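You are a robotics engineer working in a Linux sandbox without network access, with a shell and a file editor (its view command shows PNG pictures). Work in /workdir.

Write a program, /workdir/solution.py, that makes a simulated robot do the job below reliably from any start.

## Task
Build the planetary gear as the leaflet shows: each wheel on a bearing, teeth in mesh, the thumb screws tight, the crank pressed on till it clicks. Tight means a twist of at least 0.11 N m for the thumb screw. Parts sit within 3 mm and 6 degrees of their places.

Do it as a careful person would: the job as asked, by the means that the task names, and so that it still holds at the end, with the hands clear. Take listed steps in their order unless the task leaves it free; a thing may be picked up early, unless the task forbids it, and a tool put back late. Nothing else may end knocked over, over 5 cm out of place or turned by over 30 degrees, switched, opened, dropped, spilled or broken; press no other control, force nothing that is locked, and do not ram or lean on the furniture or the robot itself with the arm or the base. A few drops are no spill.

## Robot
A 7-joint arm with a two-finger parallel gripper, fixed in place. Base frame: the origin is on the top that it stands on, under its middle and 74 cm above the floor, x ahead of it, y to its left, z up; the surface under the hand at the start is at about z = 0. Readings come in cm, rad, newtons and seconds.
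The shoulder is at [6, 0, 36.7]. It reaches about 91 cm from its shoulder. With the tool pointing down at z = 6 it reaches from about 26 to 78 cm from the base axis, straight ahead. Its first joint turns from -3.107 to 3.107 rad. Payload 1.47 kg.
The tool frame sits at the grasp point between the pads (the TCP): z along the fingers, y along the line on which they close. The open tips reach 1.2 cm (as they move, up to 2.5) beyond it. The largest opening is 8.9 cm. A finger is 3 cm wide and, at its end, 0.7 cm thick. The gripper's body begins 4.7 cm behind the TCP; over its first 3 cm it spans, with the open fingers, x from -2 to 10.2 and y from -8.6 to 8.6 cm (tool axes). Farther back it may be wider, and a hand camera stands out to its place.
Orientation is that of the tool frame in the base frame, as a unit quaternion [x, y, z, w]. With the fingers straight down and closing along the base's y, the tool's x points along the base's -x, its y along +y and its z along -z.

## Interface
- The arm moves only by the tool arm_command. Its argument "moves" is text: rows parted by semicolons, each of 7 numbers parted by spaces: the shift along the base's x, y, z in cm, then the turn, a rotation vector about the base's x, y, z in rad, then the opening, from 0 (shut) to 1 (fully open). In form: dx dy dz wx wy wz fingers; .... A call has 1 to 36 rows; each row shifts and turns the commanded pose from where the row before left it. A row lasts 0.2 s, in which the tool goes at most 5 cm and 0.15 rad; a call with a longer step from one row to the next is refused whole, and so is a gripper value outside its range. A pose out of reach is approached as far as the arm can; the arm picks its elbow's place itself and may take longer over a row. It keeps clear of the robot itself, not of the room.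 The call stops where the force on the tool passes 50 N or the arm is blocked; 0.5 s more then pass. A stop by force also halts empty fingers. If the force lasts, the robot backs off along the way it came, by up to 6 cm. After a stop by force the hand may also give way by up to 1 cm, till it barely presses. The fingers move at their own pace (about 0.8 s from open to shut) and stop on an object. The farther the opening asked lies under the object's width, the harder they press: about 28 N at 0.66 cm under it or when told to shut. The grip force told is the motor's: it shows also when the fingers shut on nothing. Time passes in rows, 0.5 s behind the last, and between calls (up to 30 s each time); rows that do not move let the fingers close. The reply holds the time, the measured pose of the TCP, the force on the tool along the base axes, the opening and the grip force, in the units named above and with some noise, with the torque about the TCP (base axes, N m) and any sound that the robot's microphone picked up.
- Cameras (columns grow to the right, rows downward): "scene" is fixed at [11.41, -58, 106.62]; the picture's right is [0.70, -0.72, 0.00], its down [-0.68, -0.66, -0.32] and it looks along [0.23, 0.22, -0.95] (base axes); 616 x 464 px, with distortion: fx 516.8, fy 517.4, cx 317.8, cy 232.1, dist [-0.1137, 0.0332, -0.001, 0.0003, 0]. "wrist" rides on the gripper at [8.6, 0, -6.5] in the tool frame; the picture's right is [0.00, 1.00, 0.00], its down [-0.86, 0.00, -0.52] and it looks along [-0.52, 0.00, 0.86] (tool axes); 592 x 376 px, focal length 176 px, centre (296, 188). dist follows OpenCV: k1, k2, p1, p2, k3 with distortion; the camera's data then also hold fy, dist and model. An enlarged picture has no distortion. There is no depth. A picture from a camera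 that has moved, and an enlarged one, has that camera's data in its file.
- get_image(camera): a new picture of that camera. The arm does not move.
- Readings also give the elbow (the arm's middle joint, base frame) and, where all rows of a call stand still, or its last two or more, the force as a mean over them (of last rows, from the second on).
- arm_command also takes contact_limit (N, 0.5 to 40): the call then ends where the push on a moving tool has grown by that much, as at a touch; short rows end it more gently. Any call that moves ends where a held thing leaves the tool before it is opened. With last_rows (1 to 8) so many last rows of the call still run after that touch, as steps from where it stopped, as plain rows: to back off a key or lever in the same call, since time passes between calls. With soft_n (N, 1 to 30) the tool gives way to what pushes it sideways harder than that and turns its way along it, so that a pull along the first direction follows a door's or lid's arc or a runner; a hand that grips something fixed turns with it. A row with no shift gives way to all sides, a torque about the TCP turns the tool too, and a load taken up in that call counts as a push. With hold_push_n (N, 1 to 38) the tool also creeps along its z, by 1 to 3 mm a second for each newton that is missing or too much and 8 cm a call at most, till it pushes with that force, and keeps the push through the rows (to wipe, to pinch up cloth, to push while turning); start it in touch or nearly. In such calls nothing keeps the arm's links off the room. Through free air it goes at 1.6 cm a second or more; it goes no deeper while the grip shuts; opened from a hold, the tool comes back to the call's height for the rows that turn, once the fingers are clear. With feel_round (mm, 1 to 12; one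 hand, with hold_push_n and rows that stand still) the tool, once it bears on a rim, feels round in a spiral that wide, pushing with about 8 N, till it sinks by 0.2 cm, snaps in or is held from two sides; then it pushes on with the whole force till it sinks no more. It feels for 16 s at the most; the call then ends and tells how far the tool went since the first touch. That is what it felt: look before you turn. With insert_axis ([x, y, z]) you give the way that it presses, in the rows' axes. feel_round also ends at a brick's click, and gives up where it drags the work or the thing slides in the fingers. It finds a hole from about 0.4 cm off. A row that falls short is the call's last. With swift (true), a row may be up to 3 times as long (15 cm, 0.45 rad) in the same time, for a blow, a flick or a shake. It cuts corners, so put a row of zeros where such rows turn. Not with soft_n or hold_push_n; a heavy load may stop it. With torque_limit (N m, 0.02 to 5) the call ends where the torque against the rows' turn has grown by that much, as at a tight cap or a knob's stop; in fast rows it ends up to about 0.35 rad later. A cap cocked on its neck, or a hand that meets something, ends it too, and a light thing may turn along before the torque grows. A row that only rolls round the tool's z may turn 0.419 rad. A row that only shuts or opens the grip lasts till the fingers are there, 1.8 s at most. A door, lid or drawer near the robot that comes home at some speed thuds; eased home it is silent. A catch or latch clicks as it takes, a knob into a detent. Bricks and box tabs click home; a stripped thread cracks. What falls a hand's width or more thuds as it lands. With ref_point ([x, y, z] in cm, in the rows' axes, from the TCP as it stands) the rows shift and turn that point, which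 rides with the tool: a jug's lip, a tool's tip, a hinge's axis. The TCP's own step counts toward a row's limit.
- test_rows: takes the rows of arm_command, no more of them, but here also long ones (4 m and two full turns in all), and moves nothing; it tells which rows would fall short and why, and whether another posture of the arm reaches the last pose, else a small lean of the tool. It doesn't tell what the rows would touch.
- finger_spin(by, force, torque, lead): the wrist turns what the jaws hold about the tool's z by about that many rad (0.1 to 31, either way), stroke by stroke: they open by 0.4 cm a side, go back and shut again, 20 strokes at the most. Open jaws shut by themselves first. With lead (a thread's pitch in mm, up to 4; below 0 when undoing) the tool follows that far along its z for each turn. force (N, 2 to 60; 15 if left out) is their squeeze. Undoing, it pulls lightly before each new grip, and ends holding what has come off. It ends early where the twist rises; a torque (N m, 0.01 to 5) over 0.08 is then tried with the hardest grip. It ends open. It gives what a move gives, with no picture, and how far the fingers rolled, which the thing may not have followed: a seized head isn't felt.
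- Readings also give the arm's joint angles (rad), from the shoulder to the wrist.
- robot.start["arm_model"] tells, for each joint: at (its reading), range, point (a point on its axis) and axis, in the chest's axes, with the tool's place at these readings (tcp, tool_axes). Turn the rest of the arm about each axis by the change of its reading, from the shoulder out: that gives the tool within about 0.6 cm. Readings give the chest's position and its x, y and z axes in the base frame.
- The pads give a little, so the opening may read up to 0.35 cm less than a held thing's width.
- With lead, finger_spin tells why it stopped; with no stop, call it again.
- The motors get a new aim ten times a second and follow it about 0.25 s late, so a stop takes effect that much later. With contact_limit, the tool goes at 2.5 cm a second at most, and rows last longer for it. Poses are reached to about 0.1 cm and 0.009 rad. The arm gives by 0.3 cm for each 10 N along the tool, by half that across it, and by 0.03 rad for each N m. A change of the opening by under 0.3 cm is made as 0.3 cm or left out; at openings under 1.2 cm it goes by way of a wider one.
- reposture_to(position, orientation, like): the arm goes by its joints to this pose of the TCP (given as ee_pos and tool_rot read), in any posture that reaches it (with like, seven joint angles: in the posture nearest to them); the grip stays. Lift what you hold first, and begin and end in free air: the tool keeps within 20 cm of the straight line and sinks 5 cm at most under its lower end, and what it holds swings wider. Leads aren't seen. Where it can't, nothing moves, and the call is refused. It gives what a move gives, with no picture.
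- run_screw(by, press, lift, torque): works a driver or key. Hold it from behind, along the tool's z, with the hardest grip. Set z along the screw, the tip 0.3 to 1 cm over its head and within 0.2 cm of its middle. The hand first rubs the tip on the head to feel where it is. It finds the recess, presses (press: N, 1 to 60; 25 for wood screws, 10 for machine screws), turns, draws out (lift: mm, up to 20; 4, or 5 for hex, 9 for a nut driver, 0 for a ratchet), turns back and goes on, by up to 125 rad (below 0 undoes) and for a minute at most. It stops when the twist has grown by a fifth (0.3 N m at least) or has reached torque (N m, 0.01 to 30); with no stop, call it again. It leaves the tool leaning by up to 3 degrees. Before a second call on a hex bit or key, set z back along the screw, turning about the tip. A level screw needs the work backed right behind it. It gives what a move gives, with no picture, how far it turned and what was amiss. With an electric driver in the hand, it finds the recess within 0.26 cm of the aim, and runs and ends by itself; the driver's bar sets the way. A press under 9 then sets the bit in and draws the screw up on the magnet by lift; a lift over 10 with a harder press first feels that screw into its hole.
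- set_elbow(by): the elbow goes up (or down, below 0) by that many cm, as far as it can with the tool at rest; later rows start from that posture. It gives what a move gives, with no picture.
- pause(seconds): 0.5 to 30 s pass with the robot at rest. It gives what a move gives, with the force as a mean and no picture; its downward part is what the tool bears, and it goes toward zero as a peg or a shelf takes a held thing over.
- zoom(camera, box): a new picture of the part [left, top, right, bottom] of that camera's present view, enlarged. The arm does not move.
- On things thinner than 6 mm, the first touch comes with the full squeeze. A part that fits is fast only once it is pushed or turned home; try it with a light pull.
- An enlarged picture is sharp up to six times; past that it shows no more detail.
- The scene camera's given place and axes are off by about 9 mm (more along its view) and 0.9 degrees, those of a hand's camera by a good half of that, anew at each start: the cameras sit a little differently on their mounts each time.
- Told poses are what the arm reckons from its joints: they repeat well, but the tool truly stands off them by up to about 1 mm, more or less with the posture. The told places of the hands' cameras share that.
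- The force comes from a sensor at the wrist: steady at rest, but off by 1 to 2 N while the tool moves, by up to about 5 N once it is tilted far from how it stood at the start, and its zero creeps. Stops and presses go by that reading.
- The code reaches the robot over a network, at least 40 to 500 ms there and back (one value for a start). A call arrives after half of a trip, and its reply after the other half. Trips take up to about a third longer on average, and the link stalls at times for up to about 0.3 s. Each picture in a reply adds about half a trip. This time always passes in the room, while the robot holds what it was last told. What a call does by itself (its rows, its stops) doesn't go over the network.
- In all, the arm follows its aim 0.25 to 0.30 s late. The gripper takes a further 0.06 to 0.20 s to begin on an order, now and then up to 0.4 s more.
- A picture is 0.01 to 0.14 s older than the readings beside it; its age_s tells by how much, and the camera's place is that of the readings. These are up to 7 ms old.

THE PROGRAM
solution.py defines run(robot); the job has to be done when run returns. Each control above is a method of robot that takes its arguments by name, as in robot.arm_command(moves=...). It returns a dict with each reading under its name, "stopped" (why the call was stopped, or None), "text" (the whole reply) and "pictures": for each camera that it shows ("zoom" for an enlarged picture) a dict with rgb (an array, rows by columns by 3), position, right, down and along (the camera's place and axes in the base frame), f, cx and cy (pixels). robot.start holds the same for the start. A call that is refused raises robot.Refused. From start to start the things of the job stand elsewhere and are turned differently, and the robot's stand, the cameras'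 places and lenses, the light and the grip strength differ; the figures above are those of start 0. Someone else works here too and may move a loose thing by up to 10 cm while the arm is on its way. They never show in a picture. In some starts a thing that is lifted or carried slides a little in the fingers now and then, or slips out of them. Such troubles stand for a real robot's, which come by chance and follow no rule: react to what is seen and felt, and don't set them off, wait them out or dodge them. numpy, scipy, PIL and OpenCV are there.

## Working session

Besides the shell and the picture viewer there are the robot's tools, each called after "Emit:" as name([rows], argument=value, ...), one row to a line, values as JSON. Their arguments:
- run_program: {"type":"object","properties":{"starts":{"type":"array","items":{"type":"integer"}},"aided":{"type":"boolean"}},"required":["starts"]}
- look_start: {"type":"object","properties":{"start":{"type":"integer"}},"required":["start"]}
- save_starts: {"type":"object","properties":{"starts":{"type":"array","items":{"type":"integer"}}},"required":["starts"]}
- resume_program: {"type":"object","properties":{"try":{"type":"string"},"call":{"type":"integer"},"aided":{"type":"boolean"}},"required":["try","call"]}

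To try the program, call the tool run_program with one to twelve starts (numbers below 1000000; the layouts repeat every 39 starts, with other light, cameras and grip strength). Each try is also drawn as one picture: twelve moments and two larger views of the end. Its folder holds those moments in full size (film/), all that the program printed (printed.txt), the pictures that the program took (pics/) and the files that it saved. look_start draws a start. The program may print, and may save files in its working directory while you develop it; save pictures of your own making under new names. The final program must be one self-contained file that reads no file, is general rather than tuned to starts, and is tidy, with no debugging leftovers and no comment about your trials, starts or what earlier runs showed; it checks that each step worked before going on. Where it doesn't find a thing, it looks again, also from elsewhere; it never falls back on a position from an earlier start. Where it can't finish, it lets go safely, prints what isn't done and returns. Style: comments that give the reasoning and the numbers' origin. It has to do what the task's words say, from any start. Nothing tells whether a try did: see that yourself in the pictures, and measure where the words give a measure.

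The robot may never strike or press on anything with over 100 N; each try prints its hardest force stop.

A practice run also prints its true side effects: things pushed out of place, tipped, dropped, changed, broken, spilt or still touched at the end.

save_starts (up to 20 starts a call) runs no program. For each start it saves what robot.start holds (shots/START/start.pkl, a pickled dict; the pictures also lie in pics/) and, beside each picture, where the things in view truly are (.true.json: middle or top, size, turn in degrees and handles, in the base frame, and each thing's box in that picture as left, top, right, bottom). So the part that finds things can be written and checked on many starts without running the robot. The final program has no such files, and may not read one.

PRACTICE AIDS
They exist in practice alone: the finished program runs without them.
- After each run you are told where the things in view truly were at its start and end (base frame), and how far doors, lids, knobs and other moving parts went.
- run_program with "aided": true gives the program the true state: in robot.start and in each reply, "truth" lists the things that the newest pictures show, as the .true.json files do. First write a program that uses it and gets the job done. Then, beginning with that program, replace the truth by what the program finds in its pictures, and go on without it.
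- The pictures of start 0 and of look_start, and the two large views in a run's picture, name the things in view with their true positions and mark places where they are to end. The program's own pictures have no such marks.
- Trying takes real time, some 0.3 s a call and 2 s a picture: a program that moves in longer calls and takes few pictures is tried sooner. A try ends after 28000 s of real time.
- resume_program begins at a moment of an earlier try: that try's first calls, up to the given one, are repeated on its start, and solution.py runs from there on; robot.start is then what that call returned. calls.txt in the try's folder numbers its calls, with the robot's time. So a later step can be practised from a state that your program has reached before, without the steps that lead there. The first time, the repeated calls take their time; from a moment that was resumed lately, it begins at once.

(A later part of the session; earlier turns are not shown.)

```bash
cd /workdir; cat src/70_handle.py src/72_fetch.py
```

```text
# ---------------------------------------------------------------- taking and setting down

ROOM_COST = {1.0: 0, 0.5: 0.3, 0.25: 1.2, 0.12: 3.0}
RELEASE = 0.6     # the fingers open by this much to let go
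Pick = collections.namedtuple("Pick", "grasp opening")


class Handler(Workplace):
    """Plans grasps, picks parts up, checks how they sit in the hand and sets them down."""

    grasp = None    # by which the held part was taken
    scene = None    # where a part was last handled, and so where to look if it is lost
    failed = ()     # poses of the tool at which a part could not be taken

    def strain(self, T, openings, heights):
        """A cost for having the tool at T: little room, a joint near its end, a straight wrist."""
        key = (tuple(np.round(T, 3).ravel()), openings)
        if key not in heights.costs:
            room = heights.room(T, openings)
            q = self.posture(T, heights) if room else None
            # A wrist bent backwards or far aside hangs low, and the arm twists on its way there.
            if (q is None or abs(q[6]) > 2.97 or q[5] < -0.1 or abs(q[4]) > 1.7
                    or self.arm.kin.inverse(shift(0, 0, 7) @ T) is None):
                heights.costs[key] = np.inf
            else:
                near_ends = np.maximum([abs(q[6]) - 2.3, abs(q[6]) - 2.88, 0.8 - q[3], 0.6 - q[5]], 0)
                heights.costs[key] = (ROOM_COST[room] + 0.1 * abs(q[6]) + 0.2 * abs(q[4])
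                                      + near_ends @ (1, 40, 2, 1.5))
        return heights.costs[key]

    def best_goal(self, in_hand, width, goals, heights, enough=0.0):
        """The cheapest of the goals for a part held so, with its cost."""
        best = (np.inf, None)
        for goal in goals:
            T = goal @ inv(in_hand)
            if T[2, 2] < -0.45:   # the fingers lean by 63 degrees at most
                best = min(best, (self.strain(T, (width, width + RELEASE), heights), goal), key=first)
            if best[0] < enough:
                break
        return best

    def plan(self, thing, grasps, goals_for, heights):
        """The cheapest Pick with which the part can also be brought to a goal, or None."""
        best, least = None, np.inf
        for grasp in grasps:
            if grasp.cost + 0.15 >= least:
                break
            T, up = thing.pose @ grasp.pose, thing.pose[:3, :3] @ grasp.up
            for play, cost in ((1.2, grasp.cost), (0.6, grasp.cost + 0.4)):
                opening = grasp.width + play
                if cost >= least or not heights.room(shift(2 * up) @ T, (opening,)):
                    continue
                cost += self.strain(T, (opening, grasp.width), heights)
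                cost += 2 * sum(norm((T - tried)[:3, 3]) < 1 and norm(rotvec(T @ inv(tried))) < 0.3 for tried in self.failed)
                if cost < least and self.arm.kin.inverse(shift(5 * up) @ T) is None:
                    break
                if cost < least:
                    cost += self.best_goal(inv(grasp.pose), grasp.width, goals_for(grasp), heights, 0.8)[0] // 0.8
                if cost < least:
                    best, least = Pick(grasp, opening), cost
        return best

    def part_fitter(self, thing, margin=0.4, loose=False):
        """Takes a picture where the hand is; returns a function that fits the part's pose to it."""
        points = thing.points
        view = self.arm.look(np.vstack([points.min(0) - margin, points.max(0) + margin, points]))
        if loose:
            self.cover_alike(view, thing.kind, thing.middle)
        view.cover |= self.arm.fingers_in(view)
        knurl = thing.kind == "screw" and Knurl([view], thing.middle)
        cues = part_cues(thing.kind, view)

        def fit(start, pivot, spread):
            if knurl:
                pose, grade = knurl.refine(start, pivot, spread)
            else:
                pose, grade = refine(cues, start, pivot, spread, (12, 8, 5, 3, 2))
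            note("fit", thing.kind, grade, pose, thing.pose, pivot, view)
            return ring_phase([view], pose) if thing.kind == "ring" else pose, grade

        return fit

    def pick(self, thing, pick):
        arm, grasp = self.arm, pick.grasp
        up = thing.pose[:3, :3] @ grasp.up
        tips = apply(grasp.pose, hand_points(round(grasp.width, 1))[0]) @ grasp.up
        depth = (np.vstack(SHAPES[thing.kind]) @ grasp.up).max() - tips.min()
        failed, self.failed = self.failed, (*self.failed, thing.pose @ grasp.pose)
        self.scene = thing.middle
        arm.grip(pick.opening)
        self.travel(shift((depth + 2.5) * up) @ thing.pose @ grasp.pose)
        fit = self.part_fitter(thing, loose=True)
        pose, grade = fit(thing.pose, shift(thing.middle), (0.15, 0.15, 1e-4, 1e-4, 1e-4, 0.04))
        end_on = abs(facing(arm.camera(), pose))
        in_place = norm(Thing(thing.kind, pose).middle - thing.middle) < 0.4
        if (grade < 0.55 and {"screw": end_on > 0.75, "bearing": end_on < 0.4}.get(thing.kind)
                or 0.17 < grade < 0.45 and in_place):
            pose = thing.pose   # little of it shows from here; the fingers will tell
        elif grade < 0.45 or not in_place:
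            thing.measured = False
            raise Trouble(f"the {thing.kind} is no longer where it was")
        thing.pose = pose
        T = pose @ grasp.pose
        arm.move(shift((depth + 0.4) * up) @ T)
        touched = arm.probe(T, 4)
        if touched and (arm.position - T[:3, 3]) @ up > 0.25:
            raise Trouble(f"the fingers met something above the {thing.kind}")
        if not touched and norm(arm.position - T[:3, 3]) > 0.1:
            arm.move(T)
        before = arm.pose
        arm.grip(0)
        # The pads centre the part between them; the closing may also shake the arm a little.
        in_hand = inv(shift((arm.position - before[:3, 3]) * [0, 0, 1]) @ before) @ pose
        in_hand = shift(0, -(in_hand @ grasp.pose)[1, 3], 0) @ in_hand
        note("picked", thing.kind, arm.opening, in_hand, inv(grasp.pose))
        if not -0.4 < arm.opening - grasp.width < 0.25:
            thing.measured, closed = False, arm.opening
            arm.grip(pick.opening)
            raise Trouble(f"the fingers closed to {closed:.1f} cm on the {thing.kind}")
        self.things.remove(thing)
        self.held, self.grasp, self.failed = Thing(thing.kind, in_hand), grasp, failed
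        arm.move(shift(1.8 * up) @ arm.pose, 0.75)

    def holding(self):
        return self.held is not None and self.arm.opening > 0.6 * self.grasp.width

    def check_hold(self):
        """Measures where the part sits between the pads: it can slide and swing in their plane.
        Tells whether the picture showed that."""
        arm = self.arm
        if not self.holding():
            raise Trouble(f"the {self.held.kind} has slipped out of the fingers")
        thing = Thing(self.held.kind, arm.pose @ self.held.pose)
        closing = arm.pose[:3, 1]
        pivot = shift(apply(arm.pose, (0, 0, tip_reach(self.grasp.width) - 0.5)))
        pivot[:3, :3] = np.stack([unit(np.cross(closing, Z)), closing, unit(Z - closing * closing[2])], 1)
        fit = self.part_fitter(thing, 0.8)
        free = (0.1, 0.06, 0.15, 0.005, 0.03, 0.02)
        poses = [thing.pose]
        if thing.kind == "sun":   # its round shaft can roll between the pads, and its teeth with it
            poses = [thing.pose @ turn(a * Z) for a in wrap(angles(5, PI / 6), PI / 6)]
        pose, grade = max((fit(start, pivot, free) for start in poses), key=second)
        for drop, swung, start in itertools.product((0.2, 0.45, 0.7, 1.0), (0, 0.15, -0.15), poses):
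            if grade > (0.45 if thing.kind == "screw" else 0.62):   # as good as an unmoved part gets
                break
            start = pivot @ shift(0, 0, -drop) @ turn(swung * Y) @ inv(pivot) @ start
            other, better = fit(start, pivot, free)
            pose, grade = (other, better) if better > grade + 0.1 else (pose, grade)
        if grade < 0.4:
            return False
        # One picture tells the depth only to a millimetre, that of a screw's knurl to three, and
        # glare makes short parts seem aslant. Changes as small as that are mostly the picture's.
        moved = inv(pivot) @ pose @ inv(thing.pose) @ pivot
        undo, spread = np.zeros(6), np.array(free)
        doubt, share = (0.35, 1.0) if thing.kind == "screw" else (0.15, 0.5)
        if abs(moved[0, 3]) < doubt:
            undo[0], spread[0] = -share * moved[0, 3], 0.015
        if thing.kind in ("bearing", "spacer", "screw") and abs(rotvec(moved)[1]) < 0.15:
            undo[4], spread[4] = -rotvec(moved)[1], 0.002
        pose, _ = fit(pivot @ twist(undo) @ inv(pivot) @ pose, pivot, spread)
        self.held.pose = inv(arm.pose) @ pose
        return True

    def carry(self, goals, hover, enough=0.0):
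        """Brings the held part above the best of the goals, and returns that goal. The finger tips
        may seem a hair too deep for it, as the part's height in the hand is not known that well."""
        heights = self.heights()
        for slack in (0, 0.4):
            raised = [shift(0, 0, slack) @ goal for goal in goals]
            cost, goal = self.best_goal(self.held.pose, self.grasp.width, raised, heights, enough)
            if goal is not None:
                note("goal", cost)
                goal = shift(0, 0, -slack) @ goal
                self.travel(shift(0, 0, hover) @ goal @ inv(self.held.pose))
                return goal
        raise Trouble(f"there is no room to put the {self.held.kind} down as it is held")

    def let_go(self):
        """Opens the fingers a little; returns the part as it was left."""
        thing = Thing(self.held.kind, self.arm.pose @ self.held.pose)
        self.arm.grip(self.grasp.width + RELEASE)
        self.held, self.scene = None, thing.middle
        return thing

    def set_down(self, goals, enough=0.0):
        """Carries the held part to one of the goals, lowers it till it touches, and leaves it there."""
        goal = self.carry(goals, 3.0, enough)
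        self.check_hold()
        T = goal @ inv(self.held.pose)
        self.arm.move(shift(0, 0, 1.2) @ T)
        self.arm.probe(shift(0, 0, -0.6) @ T, 2.5, 0.3)
        self.things.append(self.let_go())
        self.arm.lift(3.5)


# ---------------------------------------------------------------- fetching a part the right way up

# A short part cannot be turned through a right angle and set down flat, as a corner of each pad
# would come under it. It is let go this far short of flat, well past its tipping point.
TOPPLE = {"screw": 0.35, "bearing": 0.9, "planet": 0.8, "sun": 0.25}
SHUT = 0.15   # an opening at which the tips act as one, but do not squeeze each other


class Fetcher(Handler):
    """Finds a part and ends up holding it ready to fit, turning it over on the way if need be."""

    def on_plate(self, thing):
        return inside(PLATE, apply(inv(self.base), thing.middle))

    def find(self, kind, passed_over=()):
        """A measured part of that kind. If none is known, the table is searched again tile by tile,
        at last from the sides too, which shows what the gear hides."""
        here = apply(inv(self.kit), self.arm.position if self.scene is None else self.scene)
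        nearest = sorted(TILES, key=lambda tile: norm(np.reshape(tile, (2, 2)).mean(1) - here[:2]))
        outer = [tile for tile in OUTER_TILES   # but not those under the robot itself
                 if norm((apply(self.kit, block(tile, 0, 0).mean(0)) - self.arm.kin.shoulder)[:2]) > 25]
        looks = [(tile, np.zeros(3)) for tile in nearest + outer]
        looks += [(tile, self.kit[:3, :3] @ aside) for aside in ((7, 4, -4), (-7, -4, -4)) for tile in nearest]
        while True:
            least = 0.3 if len(looks) > 2 * len(TILES) else 0.02
            known = [t for t in self.things if t.kind == kind and t.merit > least and t not in passed_over]
            if known:
                # What has fallen on the plate comes first, as it is in the way of the building.
                thing = max(known, key=lambda t: (t.merit > 0.5 and self.on_plate(t), t.measured, t.merit))
                likely = thing.merit > 0.5
                if self.examine(thing, thorough=likely):
                    return thing
                if likely:   # it may have been moved, by 10 cm at most
                    self.survey_round(thing.middle, 10)
            elif looks and not passed_over:
                tile, aside = looks.pop(0)
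                self.survey([tile], aside)
                if kind in ("bearing", "screw") and len(looks) in (2 * len(TILES), 0):
                    for order, thing in enumerate(self.on_the_gear(kind) + self.maps.glints(kind, here)):
                        if self.examine(thing, thorough=order < 4):
                            self.things.append(thing)
                            return thing
            else:
                return None

    def on_the_gear(self, kind):
        """The likeliest place of a screw that has fallen onto the gear, which the survey leaves out."""
        centre = apply(self.base, 5 * Z)
        views = self.views_round(kind, centre, 7.5, 17) if kind == "screw" else []
        note("gear", views)
        return [Thing(kind, shift(Knurl(views, centre).busiest(centre, 7.5) - Knurl.HEAD))] if views else []

    def neighbours(self, thing, reach):
        points = thing.points[::4]
        gaps = [(min(map(other.distance, points[cv2.convexHull(points[:, :2].astype(np.float32), returnPoints=False).ravel()])), other)
                for other in self.things if other is not thing]
        return [other for gap, other in sorted(gaps, key=first) if gap < reach]

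    def measure_neighbours(self, thing, reach):
        for other in self.neighbours(thing, reach):
            if other in self.things and not other.measured and other.merit > 0.3:
                self.examine(other)

    def spots_for(self, kind, up, near, heights):
        """Places on the mat that are clear all round for a part with its direction `up` upwards,
        the roomiest in easy reach first."""
        points = Thing(kind, resting(kind, up, np.zeros(3), 0)).points
        spots, spare = heights.free_spots(norm(points[:, :2], axis=1).max() + 0.6)
        reach = norm((spots - self.arm.kin.shoulder)[:, :2], axis=1)
        costs = 0.03 * norm(spots - near, axis=1) - np.minimum(spare, 4) + 0.3 * np.maximum(abs(reach - 47) - 11, 0)
        costs += 5 * (norm(spots - near, axis=1) < 4)   # where it lies now has not done
        # What rolls off the mat's edge there would fall from the table.
        costs += 0.5 * np.maximum(MAT[2] + 7 - apply(inv(self.kit), spots)[:, 1], 0)
        chosen = []
        for spot in spots[np.argsort(costs)]:
            if len(chosen) < 14 and all(norm(spot - other) > 6 for other in chosen):
                chosen.append(spot)
        return chosen

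    def ways_to_move(self, thing, heights, seats):
        """Functions that give the goals for a grasp: standing the part up, else laying it where it
        can be stood up from. The hand leans by some 60 degrees for that, and needs a bare lane.
        Each goal leaves the part so that the next grasp is handy, and the last one reaches a seat."""
        kind = thing.kind

        def leading_to(goals_for, grasps):
            good = (g for g in grasps if self.best_goal(inv(g.pose), g.width, goals_for(g), heights, np.inf)[0] < np.inf)
            return list(itertools.islice(good, 8))

        def fitting(grasps):
            grasps = [grasp for grasp in grasps if grasp.fitting]
            return leading_to(lambda grasp: seats, grasps) if seats else grasps[:8]

        def handy(up, grasps, count):
            poses = []
            for spot in self.spots_for(kind, up, thing.middle, heights):
                turns = [resting(kind, up, spot, a) for a in angles(12)]
                good = (T for T in turns if any(self.strain(T @ g.pose, (g.width + 1.2,), heights) < 2 for g in grasps))
                if abs(up[2]) > 0.7 and kind not in ("carrier", "crank"):   # round: all headings are alike
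                    good = turns if next(good, None) is not None else []
                poses += good
                if len(poses) >= count:
                    break
            return poses

        stands = handy(Z, fitting(standing_grasps(kind, 1)), 72)
        if kind in ("spacer", "bearing"):   # their ends are alike
            stands += [about(Thing(kind, T).middle, PI * T[:3, 0]) @ T for T in stands]

        @functools.lru_cache(maxsize=None)
        def layings(*up):
            grasps = grasps_of(Thing(kind, resting(kind, np.array(up), np.zeros(3), 0)))
            steep = fitting(grasps) if kind == "screw" else leading_to(toppling if kind in TOPPLE else standing, grasps)
            return handy(np.array(up), steep, 16)

        def standing(grasp):
            return stands

        def lying(grasp):
            across = unit(np.cross(Z, grasp.pose[:3, 1]))
            return layings(*across) + layings(*-across) if abs(grasp.up[2]) > 0.7 else layings(*grasp.up)

        def toppling(grasp):
            def aslant(T):
                tilted = T @ turn(TOPPLE[kind] * np.cross(grasp.up, T[2, :3]))
                low, tilted_low = (Thing(kind, P).points[:, 2].min() for P in (T, tilted))
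                return shift(0, 0, low - tilted_low) @ tilted

            level = abs(grasp.pose[2, 1]) < 0.1   # else it would come to rest on a finger
            return list(map(aslant, lying(grasp) if kind == "screw" else stands)) if level else []

        def elsewhere(grasp):
            spots = self.spots_for(kind, grasp.up, thing.middle, heights)[:4]
            return [resting(kind, grasp.up, spot, a) for spot in spots for a in angles(12)]

        if kind not in ON_ITS_SIDE or (thing.pose[2, 2] > 0.7 and kind != "screw"):
            return [standing]
        if abs(thing.pose[2, 2]) > 0.7:   # on the wrong end
            return [toppling if kind == "screw" else lying, elsewhere]
        return [standing] * (kind not in ("screw", "bearing")) + [toppling] * (kind in TOPPLE and kind != "screw") + [lying]

    def move_part(self, thing, seats=()):
        """Sets a part down elsewhere, better placed for taking. Tells whether there was a way."""
        heights = self.heights(thing)
        for grasps, goals_for in itertools.product((grasps_of, awkward_grasps), self.ways_to_move(thing, heights, seats)):
            pick = self.plan(thing, grasps(thing), goals_for, heights)
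            note("plan", thing.kind, grasps.__name__[:5] + " " + goals_for.__name__, pick)
            if pick:
                self.pick(thing, pick)
                self.set_down(goals_for(pick.grasp))
                return True
        return False

    def drag(self, thing):
        """Slides a hemmed-in part into the open, with the shut finger tips bearing on it: they
        hold better than the ground does. Tells whether there was a way."""
        arm, heights, middle = self.arm, self.heights(thing), thing.middle
        body = np.vstack([middle + share * (thing.points[::2] - middle) for share in (0.5, 0.9)])
        top, grasps = np.r_[middle[:2], thing.points[:, 2].max()], grasps_of(thing)[:72:3]
        stances = [(0, x, y) for x in (0, 0.8, -0.8, 1.5, -1.5) for y in (0, 0.8, -0.8)]
        stances += [(lean, 0, 0) for lean in (0.3, -0.3, 0.6, -0.6)]
        hands = [(4 * abs(lean) + abs(x) + 2 * abs(y), pinch(top, Z, polar(1, a), SHUT, lean) @ shift(x, y, 0))
                 for a in angles(24) for lean, x, y in stances]
        hands = [(cost + self.strain(T, (SHUT,), heights), T) for cost, T in hands]
        hands = [T for cost, T in sorted(hands, key=first) if cost < np.inf]
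        options = []
        for move in (polar(length, a) for length in (1.5, 3, 4.5) for a in angles(16)):
            way = [shift(share * move) for share in np.linspace(0.1, 1, 10)]
            blocked = min(heights.gap(apply(P, body), 0) for P in way) < min(heights.gap(body, 0), 0) - 0.05
            falls = heights.gap(middle + [move], 0) > heights.gap(middle[None], 0) + 0.3
            to_the_edge = apply(inv(self.kit), middle + move)[1] < MAT[2] + 3 and move @ self.kit[:3, 1] < -0.1
            if blocked or falls or to_the_edge:
                continue
            T = next((T for T in hands if all(heights.room(P @ T, (SHUT,)) for P in way[::3])
                      and self.strain(way[-1] @ T, (SHUT,), heights) < np.inf), None)
            if T is not None:
                roomy = sum(heights.room(way[-1] @ thing.pose @ g.pose, (g.width + 1.2,)) for g in grasps)
                options.append((roomy - 0.05 * norm(move), move, T))
        roomy, move, T = max(options, key=first, default=(0, None, None))
        note("drag", thing.kind, len(hands), len(options), roomy, move)
        if roomy <= 0:
            return False
        self.scene = middle
        arm.grip(SHUT)
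        self.travel(shift(0, 0, 3) @ T)
        arm.move(shift(0, 0, 0.8) @ T)
        if arm.probe(shift(0, 0, -0.5) @ T, 2.5, 0.2):
            arm.rows([np.r_[arm.loading_step(0.12), 0, 0, 0]])
            arm.rows([np.r_[move / 15, 0, 0, 0]] * 15, contact_limit=7)
            thing.pose = shift((arm.position - T[:3, 3]) * [1, 1, 0]) @ thing.pose
        arm.lift(3.5, 0.7)
        return True

    def make_room(self, thing):
        """Does one thing to free a hemmed-in part, the least first. Tells whether there was one."""
        phantoms = [other for other in self.neighbours(thing, 6) if other.merit < 0.3]
        self.things = [other for other in self.things if other not in phantoms]
        close, farther = ([other for other in self.neighbours(thing, reach) if other.measured][:4] for reach in (2, 9))
        return bool(phantoms or any(map(self.move_part, close)) or self.drag(thing)
                    or any(map(self.move_part, farther[len(close):])))

    def fetch(self, kind, goals):
        """Ends holding a part of that kind so that it can be put at one of the goals."""
        passed_over = []
        for _ in range(14):
            thing = self.find(kind, passed_over)
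            if thing is None and not passed_over:
                raise Hopeless(f"no {kind} is to be found")
            if thing is None:   # each of them is hemmed in
                if not any(map(self.make_room, passed_over)):
                    raise Trouble(f"the fingers cannot get at the {kind}")
                passed_over = []
                continue
            if apply(inv(self.kit), thing.points)[:, 1].max() > MAT[3]:   # here the hand needs all the room there is
                self.fixed = Heights(self.kit, self.maps.leaflet_foot)
            for reach in (3.0, 9.0):
                self.measure_neighbours(thing, reach)
                fitting = [grasp for grasp in grasps_of(thing) if grasp.fitting]
                pick = self.plan(thing, fitting, lambda grasp: goals, self.heights(thing))
                note("plan", kind, "direct", pick)
                if pick:
                    return self.pick(thing, pick)
                if self.move_part(thing, goals):
                    break
            else:
                if not (self.on_plate(thing) and self.make_room(thing)):
                    passed_over.append(thing)
        raise Trouble(f"the {kind} could not be stood up")
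```

```bash
cd /workdir; cat src/75_fit.py src/80_build.py src/90_run.py
```

```text
# ---------------------------------------------------------------- putting parts in their places

class Fitter(Fetcher):
    """Brings a held part down onto its seat, and presses it home if it is a tight fit."""

    def base_cues(self, view):
        """The edges of the plate and of the parts that sit close on it, as far as nothing hides them."""
        cover, cues = self.arm.fingers_in(view), []
        if self.held:
            cover = cover | silhouette(view, self.arm.pose @ self.held.pose, self.held.solid)

        def curves_of(part, pieces):
            def curves(view, T):
                points, normals, signs = outline(view, T @ part.pose, pieces, -1, part.solid, 6)
                return apply(part.pose, points), normals, signs
            return curves

        for kind in ("crank", "sun", "screw", "base", "carrier"):   # from the top down
            for part in (part for part in self.built if part.kind == kind):
                pieces = SHAFT if kind == "sun" else part.solid
                if kind == "base":
                    cues.append(unhidden((view, view.light, pin_curves, 0.03), cover))
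                    continue
                if kind in ("sun", "carrier"):
                    cues.append(unhidden((view, colourfulness(view.rgb, kind), curves_of(part, pieces), 0.1), cover))
                cover = cover | silhouette(view, self.base @ part.pose, pieces)
        for part in self.built[1:]:
            cover = cover | silhouette(view, self.base @ part.pose, part.solid)
        return cues + [unhidden((view, view.light, track_curves, 0.03), cover)]

    def locate(self):
        """Measures the base anew from where the hand is: it can creep on the mat, and the arm's
        own error differs by a millimetre from posture to posture."""
        view = self.arm.look(apply(self.base, np.vstack([polar(6.8, angles(12), TRACK_TOP), PINS + PIN_TOP * Z, [SUN_TOP * Z]])))
        cues = self.base_cues(view)

        def fit(start):
            return fit_edges(cues, lambda x: level(self.base, x), start, np.array([0.2, 0.2, 0.1, 0.01]), (8, 5, 3, 2, 2))

        x, share = fit(np.zeros(4))
        if share < 0.55:   # it may have been shoved
            other, better = fit(search_level(cues, self.base, 3.0))
            x, share = (other, better) if better > share + 0.2 else (x, share)
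        note("locate", x, share, view, cues)
        if share > 0.4:
            self.base = level(self.base, x)

    def stir(self, radius, axis, twist_by, load=0.2):
        """Bears lightly on the part and takes it once round a small circle, turning it to and fro
        about its axis, so that its chamfers catch; then lets the load and the side force off."""
        arm = self.arm
        arm.rest()
        zero, start, step = arm.force, arm.pose, arm.loading_step(load)
        poses = [shift(step)] + [shift(step + polar(radius, a)) @ about(axis, twist_by * np.sin(a) * Z) for a in angles(8)]
        arm.follow([P @ start for P in poses + [shift(step)] * 3])
        force = arm.force - zero
        note("stir", radius, arm.position - start[:3, 3], force)
        arm.rows([np.r_[np.clip(0.025 * force * [1, 1, 0], -0.2, 0.2) - arm.loading_step(0.04 * force[2]), 0, 0, 0]])

    def push(self, seat, limit, stride=0.35, to_click=False):
        """From a light touch, pushes straight down in short steps till the TCP bottoms at the
        height `seat`, or it clicks, or the force reaches the limit; then eases off.
        Returns the height left."""
        arm = self.arm
        arm.rest()
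        zero, spring, loading, clicks = arm.force, np.zeros(3), 1.0, arm.clicks
        for _ in range(40):
            force, before = arm.force - zero, arm.position
            if force[2] > limit or before[2] < seat - 0.35:
                break
            down = np.clip((limit + 1 - force[2]) * 0.04, 0.08, stride)   # the arm yields 0.4 mm/N
            if loading < 0.2 and before[2] > seat + 0.9:
                down = 0.7
            step = arm.loading_step(loading * down) - (1 - loading) * down * Z
            step[:2] += np.clip(0.02 * force[:2], -0.15, 0.15)
            stopped = arm.rows([np.r_[step, 0, 0, 0], np.zeros(6), np.zeros(6)])
            spring = np.zeros(3) if stopped else spring + step - (arm.position - before)
            loading = np.clip(1 - 1.5 * (before - arm.position)[2] / down, 0, 1)
            note("step", arm.position[2] - seat, arm.force - zero, arm.position[:2], arm.opening)
            bottomed = loading > 0.6 and arm.force[2] - zero[2] > force[2] + 10 * down and arm.position[2] < seat + 0.15
            if (arm.clicks > clicks if to_click else bottomed) or (stopped and LET_SLIP not in stopped):
                break
        left = arm.position[2] - seat
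        arm.rows([np.r_[-spring / 3, 0, 0, 0]] * 3)
        return left

    def press(self, part, spot, opening, start, limit=44):
        """Presses a part home with the finger tips on a spot of it, which stands at most `start`
        above its place. Returns how far above its place the spot ended."""
        arm, heights = self.arm, self.heights()
        heights.clear(apply(self.base @ part.pose, spot), 0.7)   # a pin may rise between the tips

        def tool(roll):
            tips = apply(self.base @ part.pose, spot)
            return shift(tips + tip_reach(opening) * Z) @ turn((heading(arm.kin.shoulder - tips) + roll) * Z) @ turn(PI * X)

        # The tips hold best against side forces that run across their closing axis.
        roll = min(PI + angles(24), key=lambda a: self.strain(shift(0, 0, 0.2) @ tool(a), (opening,), heights) + 2 * abs(np.sin(a)))
        hover = shift(0, 0, start + 2.0) @ tool(roll)
        arm.lift(max(0.5, hover[2, 3] - arm.position[2]))
        arm.grip(opening)
        if norm(hover[:3, 3] - arm.position) < 2 and abs(arm.joints - arm.kin.inverse(hover)).max() < 1.7 and part.kind != "crank":
            arm.move(hover)
        else:
            self.travel(hover)
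        self.locate()
        T = tool(roll)
        arm.settle(shift(0, 0, start + 0.4) @ T)
        arm.probe(shift(0, 0, -0.4) @ T, 3)
        left = self.push(T[2, 3], limit, to_click=part.kind == "crank")
        arm.lift(start + 2.0 - left, 1.0)
        note("pressed", left)
        return left

    def touch_at(self, over, reach, limit):
        """Lifts the held part to the height of `over`, goes across to it, and comes down by `reach`
        at most, till it touches. Dragging the part there would swing it in the pads."""
        arm = self.arm
        arm.follow([shift(0, 0, over[2, 3] - arm.position[2]) @ arm.pose, over, over,
                    shift(0, 0, -reach) @ over], 0.3, contact_limit=limit)

    @staticmethod
    def poses_round(T, pitch, count):
        """T and poses beside it on a grid of triangles, the likeliest first: the pictures of a held
        part and of its seat are least sure along the camera's view."""
        along, across = unit(np.cross(T[:3, 1], Z)), T[:3, 1]
        grid = [(i + j / 2, 0.87 * j) for i in range(7, -8, -1) for j in range(-3, 4)]
        return [shift(pitch * (a * along + b * across)) @ T
                for a, b in sorted(grid, key=lambda spot: np.hypot(spot[0], 1.6 * spot[1]))[:count]]

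    def work_in(self, T, step, axis):
        """Lowers the held part onto its seat, stirring it where it catches, till it is down or a
        tight fit has taken hold of it."""
        arm, radius = self.arm, 0.18
        for _ in range(7):
            before = arm.position[2] - T[2, 3]
            arm.probe(shift(0, 0, -before - 0.4) @ arm.pose, 3)
            left = arm.position[2] - T[2, 3]
            note("lowered", left, (arm.position - T[:3, 3])[:2])
            if left < 0.2 or radius > 0.4 or not self.holding():
                break
            self.stir(radius, axis, step.twist * radius / 0.18, 0.3 if step.bites else 0.2)
            if arm.position[2] - T[2, 3] < step.bites:
                break
            radius += 0.08 * (arm.position[2] - T[2, 3] > before - 0.6)

    def find_mouth(self, T, step, axis):
        """For a part that is tight from the start. It goes in freely by only 1.5 mm, less than its
        height in the hand is known to. So it is first set down well beside its seat, and then
        stirred on spots round the seat, till it sinks lower than it stood there."""
        arm, over = self.arm, shift(0, 0, step.entry + 0.35) @ T
        self.touch_at(shift(0.45 * T[:3, 1]) @ over, 0.9, 3)
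        top = arm.position[2]
        note("lowered", top - T[2, 3], (arm.position - T[:3, 3])[:2])
        for spot in self.poses_round(over, 0.2, 13):
            self.touch_at(spot, step.entry + 0.75, 3)
            note("lowered", arm.position[2] - T[2, 3], (arm.position - T[:3, 3])[:2])
            self.stir(0.2, axis, 0, 0.3)
            if arm.position[2] < top - 0.1 or not self.holding():
                return
            top = max(arm.position[2], top - 0.03)   # with each stir it may creep up the pads
        raise Trouble(f"the {step.kind} did not find its seat")

    def tap_in(self, T):
        """Tries the held screw's tip on spots ever farther round the mouth of its hole, where the
        tool is at T, till it goes in."""
        arm = self.arm
        arm.rest()
        free, misses = arm.force, [0.0]
        for spot in self.poses_round(shift(0, 0, 0.45) @ T, 0.1, 45):
            rim_depth = min(misses[-4:])   # with each tap the screw may creep in the pads
            self.touch_at(spot, 0.45 + rim_depth + LEAD_IN + 0.45, 2.5)
            depth = T[2, 3] - arm.position[2]
            if not self.holding() or depth > rim_depth + LEAD_IN + 0.42:
                break
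            # Once the thread has caught, a lift of 3 mm pulls on it with some 6 N.
            arm.rows([np.r_[0.15 * Z, 0, 0, 0]] * 2 + [np.zeros(6)] * 3)
            note("tap", (spot - T)[:2, 3], arm.position - T[:3, 3], depth, arm.force - free)
            if arm.force[2] < free[2] - 2.5 or depth > rim_depth + LEAD_IN - 0.13:
                return arm.rows([np.r_[-0.3 * Z, 0, 0, 0]])
            misses.append(depth)
        raise Trouble("the screw's tip did not find the thread")

    def find_head(self, screw):
        """Measures the head of a screw on its pin by the rim of its top; returns its pose, or None."""
        arm, T = self.arm, self.base @ screw.pose
        view = arm.look(apply(T, cylinder(1.5, 1.3, 3.2)))
        cues = [unhidden((view, view.light, head_curves, 0.03), arm.fingers_in(view))]
        starts = [shift(0, 0, z) @ T for z in np.arange(-0.6, 0.61, 0.1)]
        pose, share = max((refine(cues, S, shift(S[:3, 3]), (0.1, 0.1, 0.1, 1e-4, 1e-4, 1e-4), (4, 3, 2, 1.5))
                           for S in starts), key=second)
        note("head", share, pose, T, view)
        return pose if share > 0.6 and norm((pose - T)[:2, 3]) < 0.4 else None


# ---------------------------------------------------------------- the leaflet's steps

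# place: of the part's underside, in the plate's frame; turns: how many headings are alike;
# entry: the height above that place at which the part can first touch; hover: from where the
# pins are in sight past it; bites: the height under which a tight fit may hold it (0 for a loose
# one); twist: how far to turn it to and fro where it catches; tips: where the finger tips bear
# on it to press it home, and their opening.
Step = collections.namedtuple("Step", "kind place turns entry hover bites twist tips", defaults=(0, 0, None))
SPACER_SEAT = COLLAR_TOP + 0.7
CARRIER_SEAT = SPACER_SEAT + 2.2
SUN_SHOULDER, SUN_TOP = COLLAR_TOP + 5.35, COLLAR_TOP + 6.6
STEPS = (
    [Step("bearing", at + COLLAR_TOP * Z, 24, top - COLLAR_TOP, 6.1, top - COLLAR_TOP, 0, (0.7, 1.2))
     for at, top in zip([np.zeros(3), *PINS], [CENTRE_PIN_TOP] + 3 * [PIN_TOP])]
    + [Step("planet", pin + COLLAR_TOP * Z, 12, 3.6, 6.8, 0.65, 0, (1.4, 1.2)) for pin in PINS]
    + [Step("sun", COLLAR_TOP * Z, 12, 3.1, 6.8, 0.65, 0.07, (6.6, SHUT)),
       Step("ring", TRACK_TOP * Z, 36, 3.7, 7.5, 0, 0.025)]
    + [Step("spacer", pin + SPACER_SEAT * Z, 24, 2.9, 6.5) for pin in PINS]
    + [Step("carrier", CARRIER_SEAT * Z, 3, 3.7, 6.0, 0, 0.03)]
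    + [Step("screw", pin + (PIN_TOP - LEAD_IN) * Z, 24, LEAD_IN, 6.5) for pin in PINS]
    + [Step("crank", SUN_SHOULDER * Z, 1, 1.25, 4.0, 1.25, 0, (1.27, 1.2))])
TIGHT = 0.16    # N m: 0.11 is asked for, and the wrist's sensor may err by 0.02
STROKE = 1.4    # how far the fingers can turn a screw without coming near the sun's shaft


class Builder(Fitter):
    left = 0.0    # how far the part last placed still stands above its seat

    def planets_heading(self):
        """The mean heading of the planets' teeth, from their pattern of colour round each pin."""
        view = self.picture_of(apply(self.base, polar(6.5, angles(12), 4.0)), 20)
        if view is None:
            raise Trouble("the planets cannot be seen")
        colour, around = colourfulness(view.rgb, "planet"), angles(360)
        teeth = [(sample(colour, view.project(apply(self.base, pin + polar(1.9, around, COLLAR_TOP + 0.9)))[None])[0]
                  * np.exp(12j * around)).mean() for pin in PINS]
        note("teeth", np.degrees(np.angle(teeth) / 12), np.abs(teeth), view)
        return np.angle(sum(teeth)) / 12

    def seats(self, step):
        """The poses in which the part is right. Of 12 : 12 : 36 teeth, a gap has to face a tooth."""
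        yaw = PIN_ANGLES[0] if step.kind == "carrier" else 0
        if step.kind in ("sun", "ring"):
            planets = self.planets_heading()
            yaw = PI / 12 - planets if step.kind == "sun" else (planets - PI / 12) / 3
        return [shift(step.place) @ turn((yaw + a) * Z) for a in angles(step.turns)]

    def place(self, step):
        """Fetches the part and leaves it on its seat, or as far down as a tight fit lets it go."""
        arm, seats = self.arm, self.seats(step)
        self.fetch(step.kind, [self.base @ seat for seat in seats])
        seat = inv(self.base) @ self.carry([self.base @ seat for seat in seats], step.hover)
        if not self.check_hold():
            raise Trouble(f"the {step.kind} does not show where it should be between the fingers")
        self.locate()
        arm.clicks = 0
        T, axis = self.base @ seat @ inv(self.held.pose), apply(self.base, step.place)
        if arm.kin.inverse(T) is None:
            raise Trouble(f"the {step.kind} has swung in the fingers, and its place is out of reach")
        arm.settle(shift(0, 0, step.entry + 0.4) @ T)
        if step.kind == "screw":
            self.tap_in(shift(0, 0, step.entry) @ T)
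        else:
            (self.work_in if step.bites < step.entry else self.find_mouth)(T, step, axis)
            self.left = self.push(T[2, 3], 9, 0.25)
            note("worked", step.kind, self.left)
            if not self.holding() or not -0.55 < self.left < step.bites + 0.3:
                raise Trouble(f"the {step.kind} stopped {self.left:.1f} cm above its place")
        self.let_go()
        self.built.append(Thing(step.kind, seat))

    def reject(self, part, reason):
        """Counts a placed part as loose again, so that it will be looked for and taken anew."""
        self.built.remove(part)
        self.things.append(Thing(part.kind, self.base @ part.pose))
        raise Trouble(f"the {part.kind} {reason}")

    def press_home(self, part, step):
        for _ in range(3):
            self.left = self.press(part, step.tips[0] * Z, step.tips[1], max(self.left, 0) + 0.3)
            if self.arm.clicks if part.kind == "crank" else self.left < 0.15:
                break
        if abs(self.left) > 0.3:
            self.reject(part, f"was {self.left:.1f} cm off its height when pressed")
        if part.kind == "crank" and not self.arm.clicks:
            raise Hopeless("the crank was pressed down, but no click was heard")

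    def confirm(self, part, step):
        """Looks whether a loose fit has stayed in its place. Brass does not show against the yellow
        planets, but a spacer that went down its pin's whole length cannot be elsewhere."""
        self.arm.lift(step.entry + 1.5)
        if part.kind != "spacer":
            thing = Thing(part.kind, self.base @ part.pose)
            pose, grade = self.part_fitter(thing)(thing.pose, shift(thing.middle), (0.2, 0.2, 0.3, 0.05, 0.05, 0.01))
            off = norm((pose - thing.pose)[:3, 3]) + slant(pose) * np.ptp(thing.points[:, 0]) / 2
            note("confirm", part.kind, grade, off)
            if grade < 0.3 or off > 0.6:
                self.reject(part, "has not stayed in its place")

    def tighten(self, screw):
        """Takes a started screw from above and turns it till it is both down and tight."""
        arm, lowest = self.arm, PIN_TOP - LEAD_IN - THREAD
        heights, head = self.heights(screw), self.base @ screw.pose
        outward = heading((head - self.base)[:3, 3])

        def tool(roll):   # the finger tips start level with the underside of the head, which sinks
            tips = apply(head, (0, 0, SCREW_TOP - 1.1))
            return shift(tips + tip_reach(1.9) * Z) @ turn((outward + roll) * Z) @ DOWN

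        # Midway through a stroke, the fingers close across the line from the screw to the sun.
        start = STROKE / 2 + min((0, PI), key=lambda a: sum(
            self.strain(tool(a + side * STROKE / 2), (2.6,), heights) for side in (1, -1)))
        arm.lift(max(0.5, self.base[2, 3] + 15 - arm.position[2]))
        arm.grip(2.6)
        self.travel(shift(0, 0, 4.0) @ tool(start))
        self.locate()
        head = self.find_head(screw)
        if head is None:
            self.reject(screw, "does not stand on its pin")
        arm.settle(shift(0, 0, 1.5) @ tool(start))
        if arm.probe(tool(start), 4):
            raise Trouble("the fingers met something beside the screw")
        # Fast strokes would overshoot the torque, so they end 1.5 mm before the screw seems due.
        tight = self.screw_down((min((head - self.base)[2, 3] - lowest, THREAD) - 0.15) / PITCH * 2 * PI)
        arm.lift(4.0)
        head = self.find_head(screw)
        if head is None:
            raise Trouble("the screw's head does not show after turning")
        screw.pose[2, 3] = (head - self.base)[2, 3]
        if not tight or screw.pose[2, 3] > lowest + 0.35:
            raise Trouble("the screw is not both down and tight")

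    def screw_down(self, free):
        """Turns the screw between the fingers stroke by stroke, fast for the first `free` rad.
        Tells whether the twist rose to TIGHT."""
        arm, turned = self.arm, 0.0
        while turned < max(free, 0) + 30:
            arm.grip(0)
            if not 1.5 < arm.opening < 2.15:
                closed = arm.opening
                arm.grip(2.6)
                raise Trouble(f"the fingers closed to {closed:.1f} cm on the screw's head")
            before, fast = arm.pose, turned + STROKE < free
            stopped = arm.roll(STROKE, 0.36 if fast else 0.05, torque_limit=TIGHT)
            rolled = -rotvec(arm.pose @ inv(before))[2]
            note("stroke", turned, rolled, stopped, arm.reply["wrist_torque"], arm.force)
            arm.grip(2.45)
            if stopped:
                return "torque" in stopped
            arm.roll(-STROKE, 0.36)
            turned += rolled
        return False

    def finish(self, part, step):
        if step.kind == "screw":
            self.tighten(part)
        elif step.tips:
            self.press_home(part, step)
        else:
            self.confirm(part, step)
        note("built", part)

    def recover(self):
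        """Leaves the hand empty and clear after a trouble, and looks at what has become of things."""
        arm = self.arm
        if self.held and not self.holding():
            self.held, self.scene = None, arm.position
        arm.lift(max(0.5, self.base[2, 3] + 15 - arm.position[2]))
        if self.held:
            kind, heights = self.held.kind, self.heights()
            ups = [self.grasp.up] + [Z] * (kind != "screw")
            self.set_down([resting(kind, up, spot, a) for up in ups
                           for spot in self.spots_for(kind, up, arm.position, heights) for a in angles(12)], 1.0)
        elif self.scene is not None:
            self.survey_round(self.scene, 11)

    def do(self, step):
        """Does a step, setting things straight and trying again after each trouble."""
        count = len(self.built)
        for attempt in range(8):
            try:
                if attempt:
                    self.recover()
                if len(self.built) == count:
                    self.place(step)
                return self.finish(self.built[-1], step)
            except Hopeless:
                raise
            except (Trouble, self.robot.Refused) as trouble:
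                print(f"{step.kind}: {trouble}")
                note("TROUBLE", trouble)
        raise Trouble(f"the {step.kind} could not be fitted")

    def withdraw(self):
        """Ends with an empty hand, well above the table."""
        arm = self.arm
        try:
            if self.held:
                self.recover()
        except (Trouble, self.robot.Refused) as trouble:
            print(trouble)
        if self.holding():   # it goes down where it is, so that it does not fall
            arm.probe(shift(0, 0, -arm.position[2]) @ arm.pose, 2.5)
            self.let_go()
        arm.follow([shift(0, 0, max(3, 25 - arm.position[2])) @ arm.pose])


def run(robot):
    builder, to_do = Builder(robot), list(STEPS)
    try:
        builder.find_kit()
        builder.survey(TILES)
        while to_do:
            builder.do(to_do[0])
            to_do.pop(0)
        print("The planetary gear is built.")
    except (Trouble, robot.Refused) as trouble:
        print(f"Stopped because {trouble}. Not fitted: {', '.join(step.kind for step in to_do)}.")
    builder.withdraw()
```

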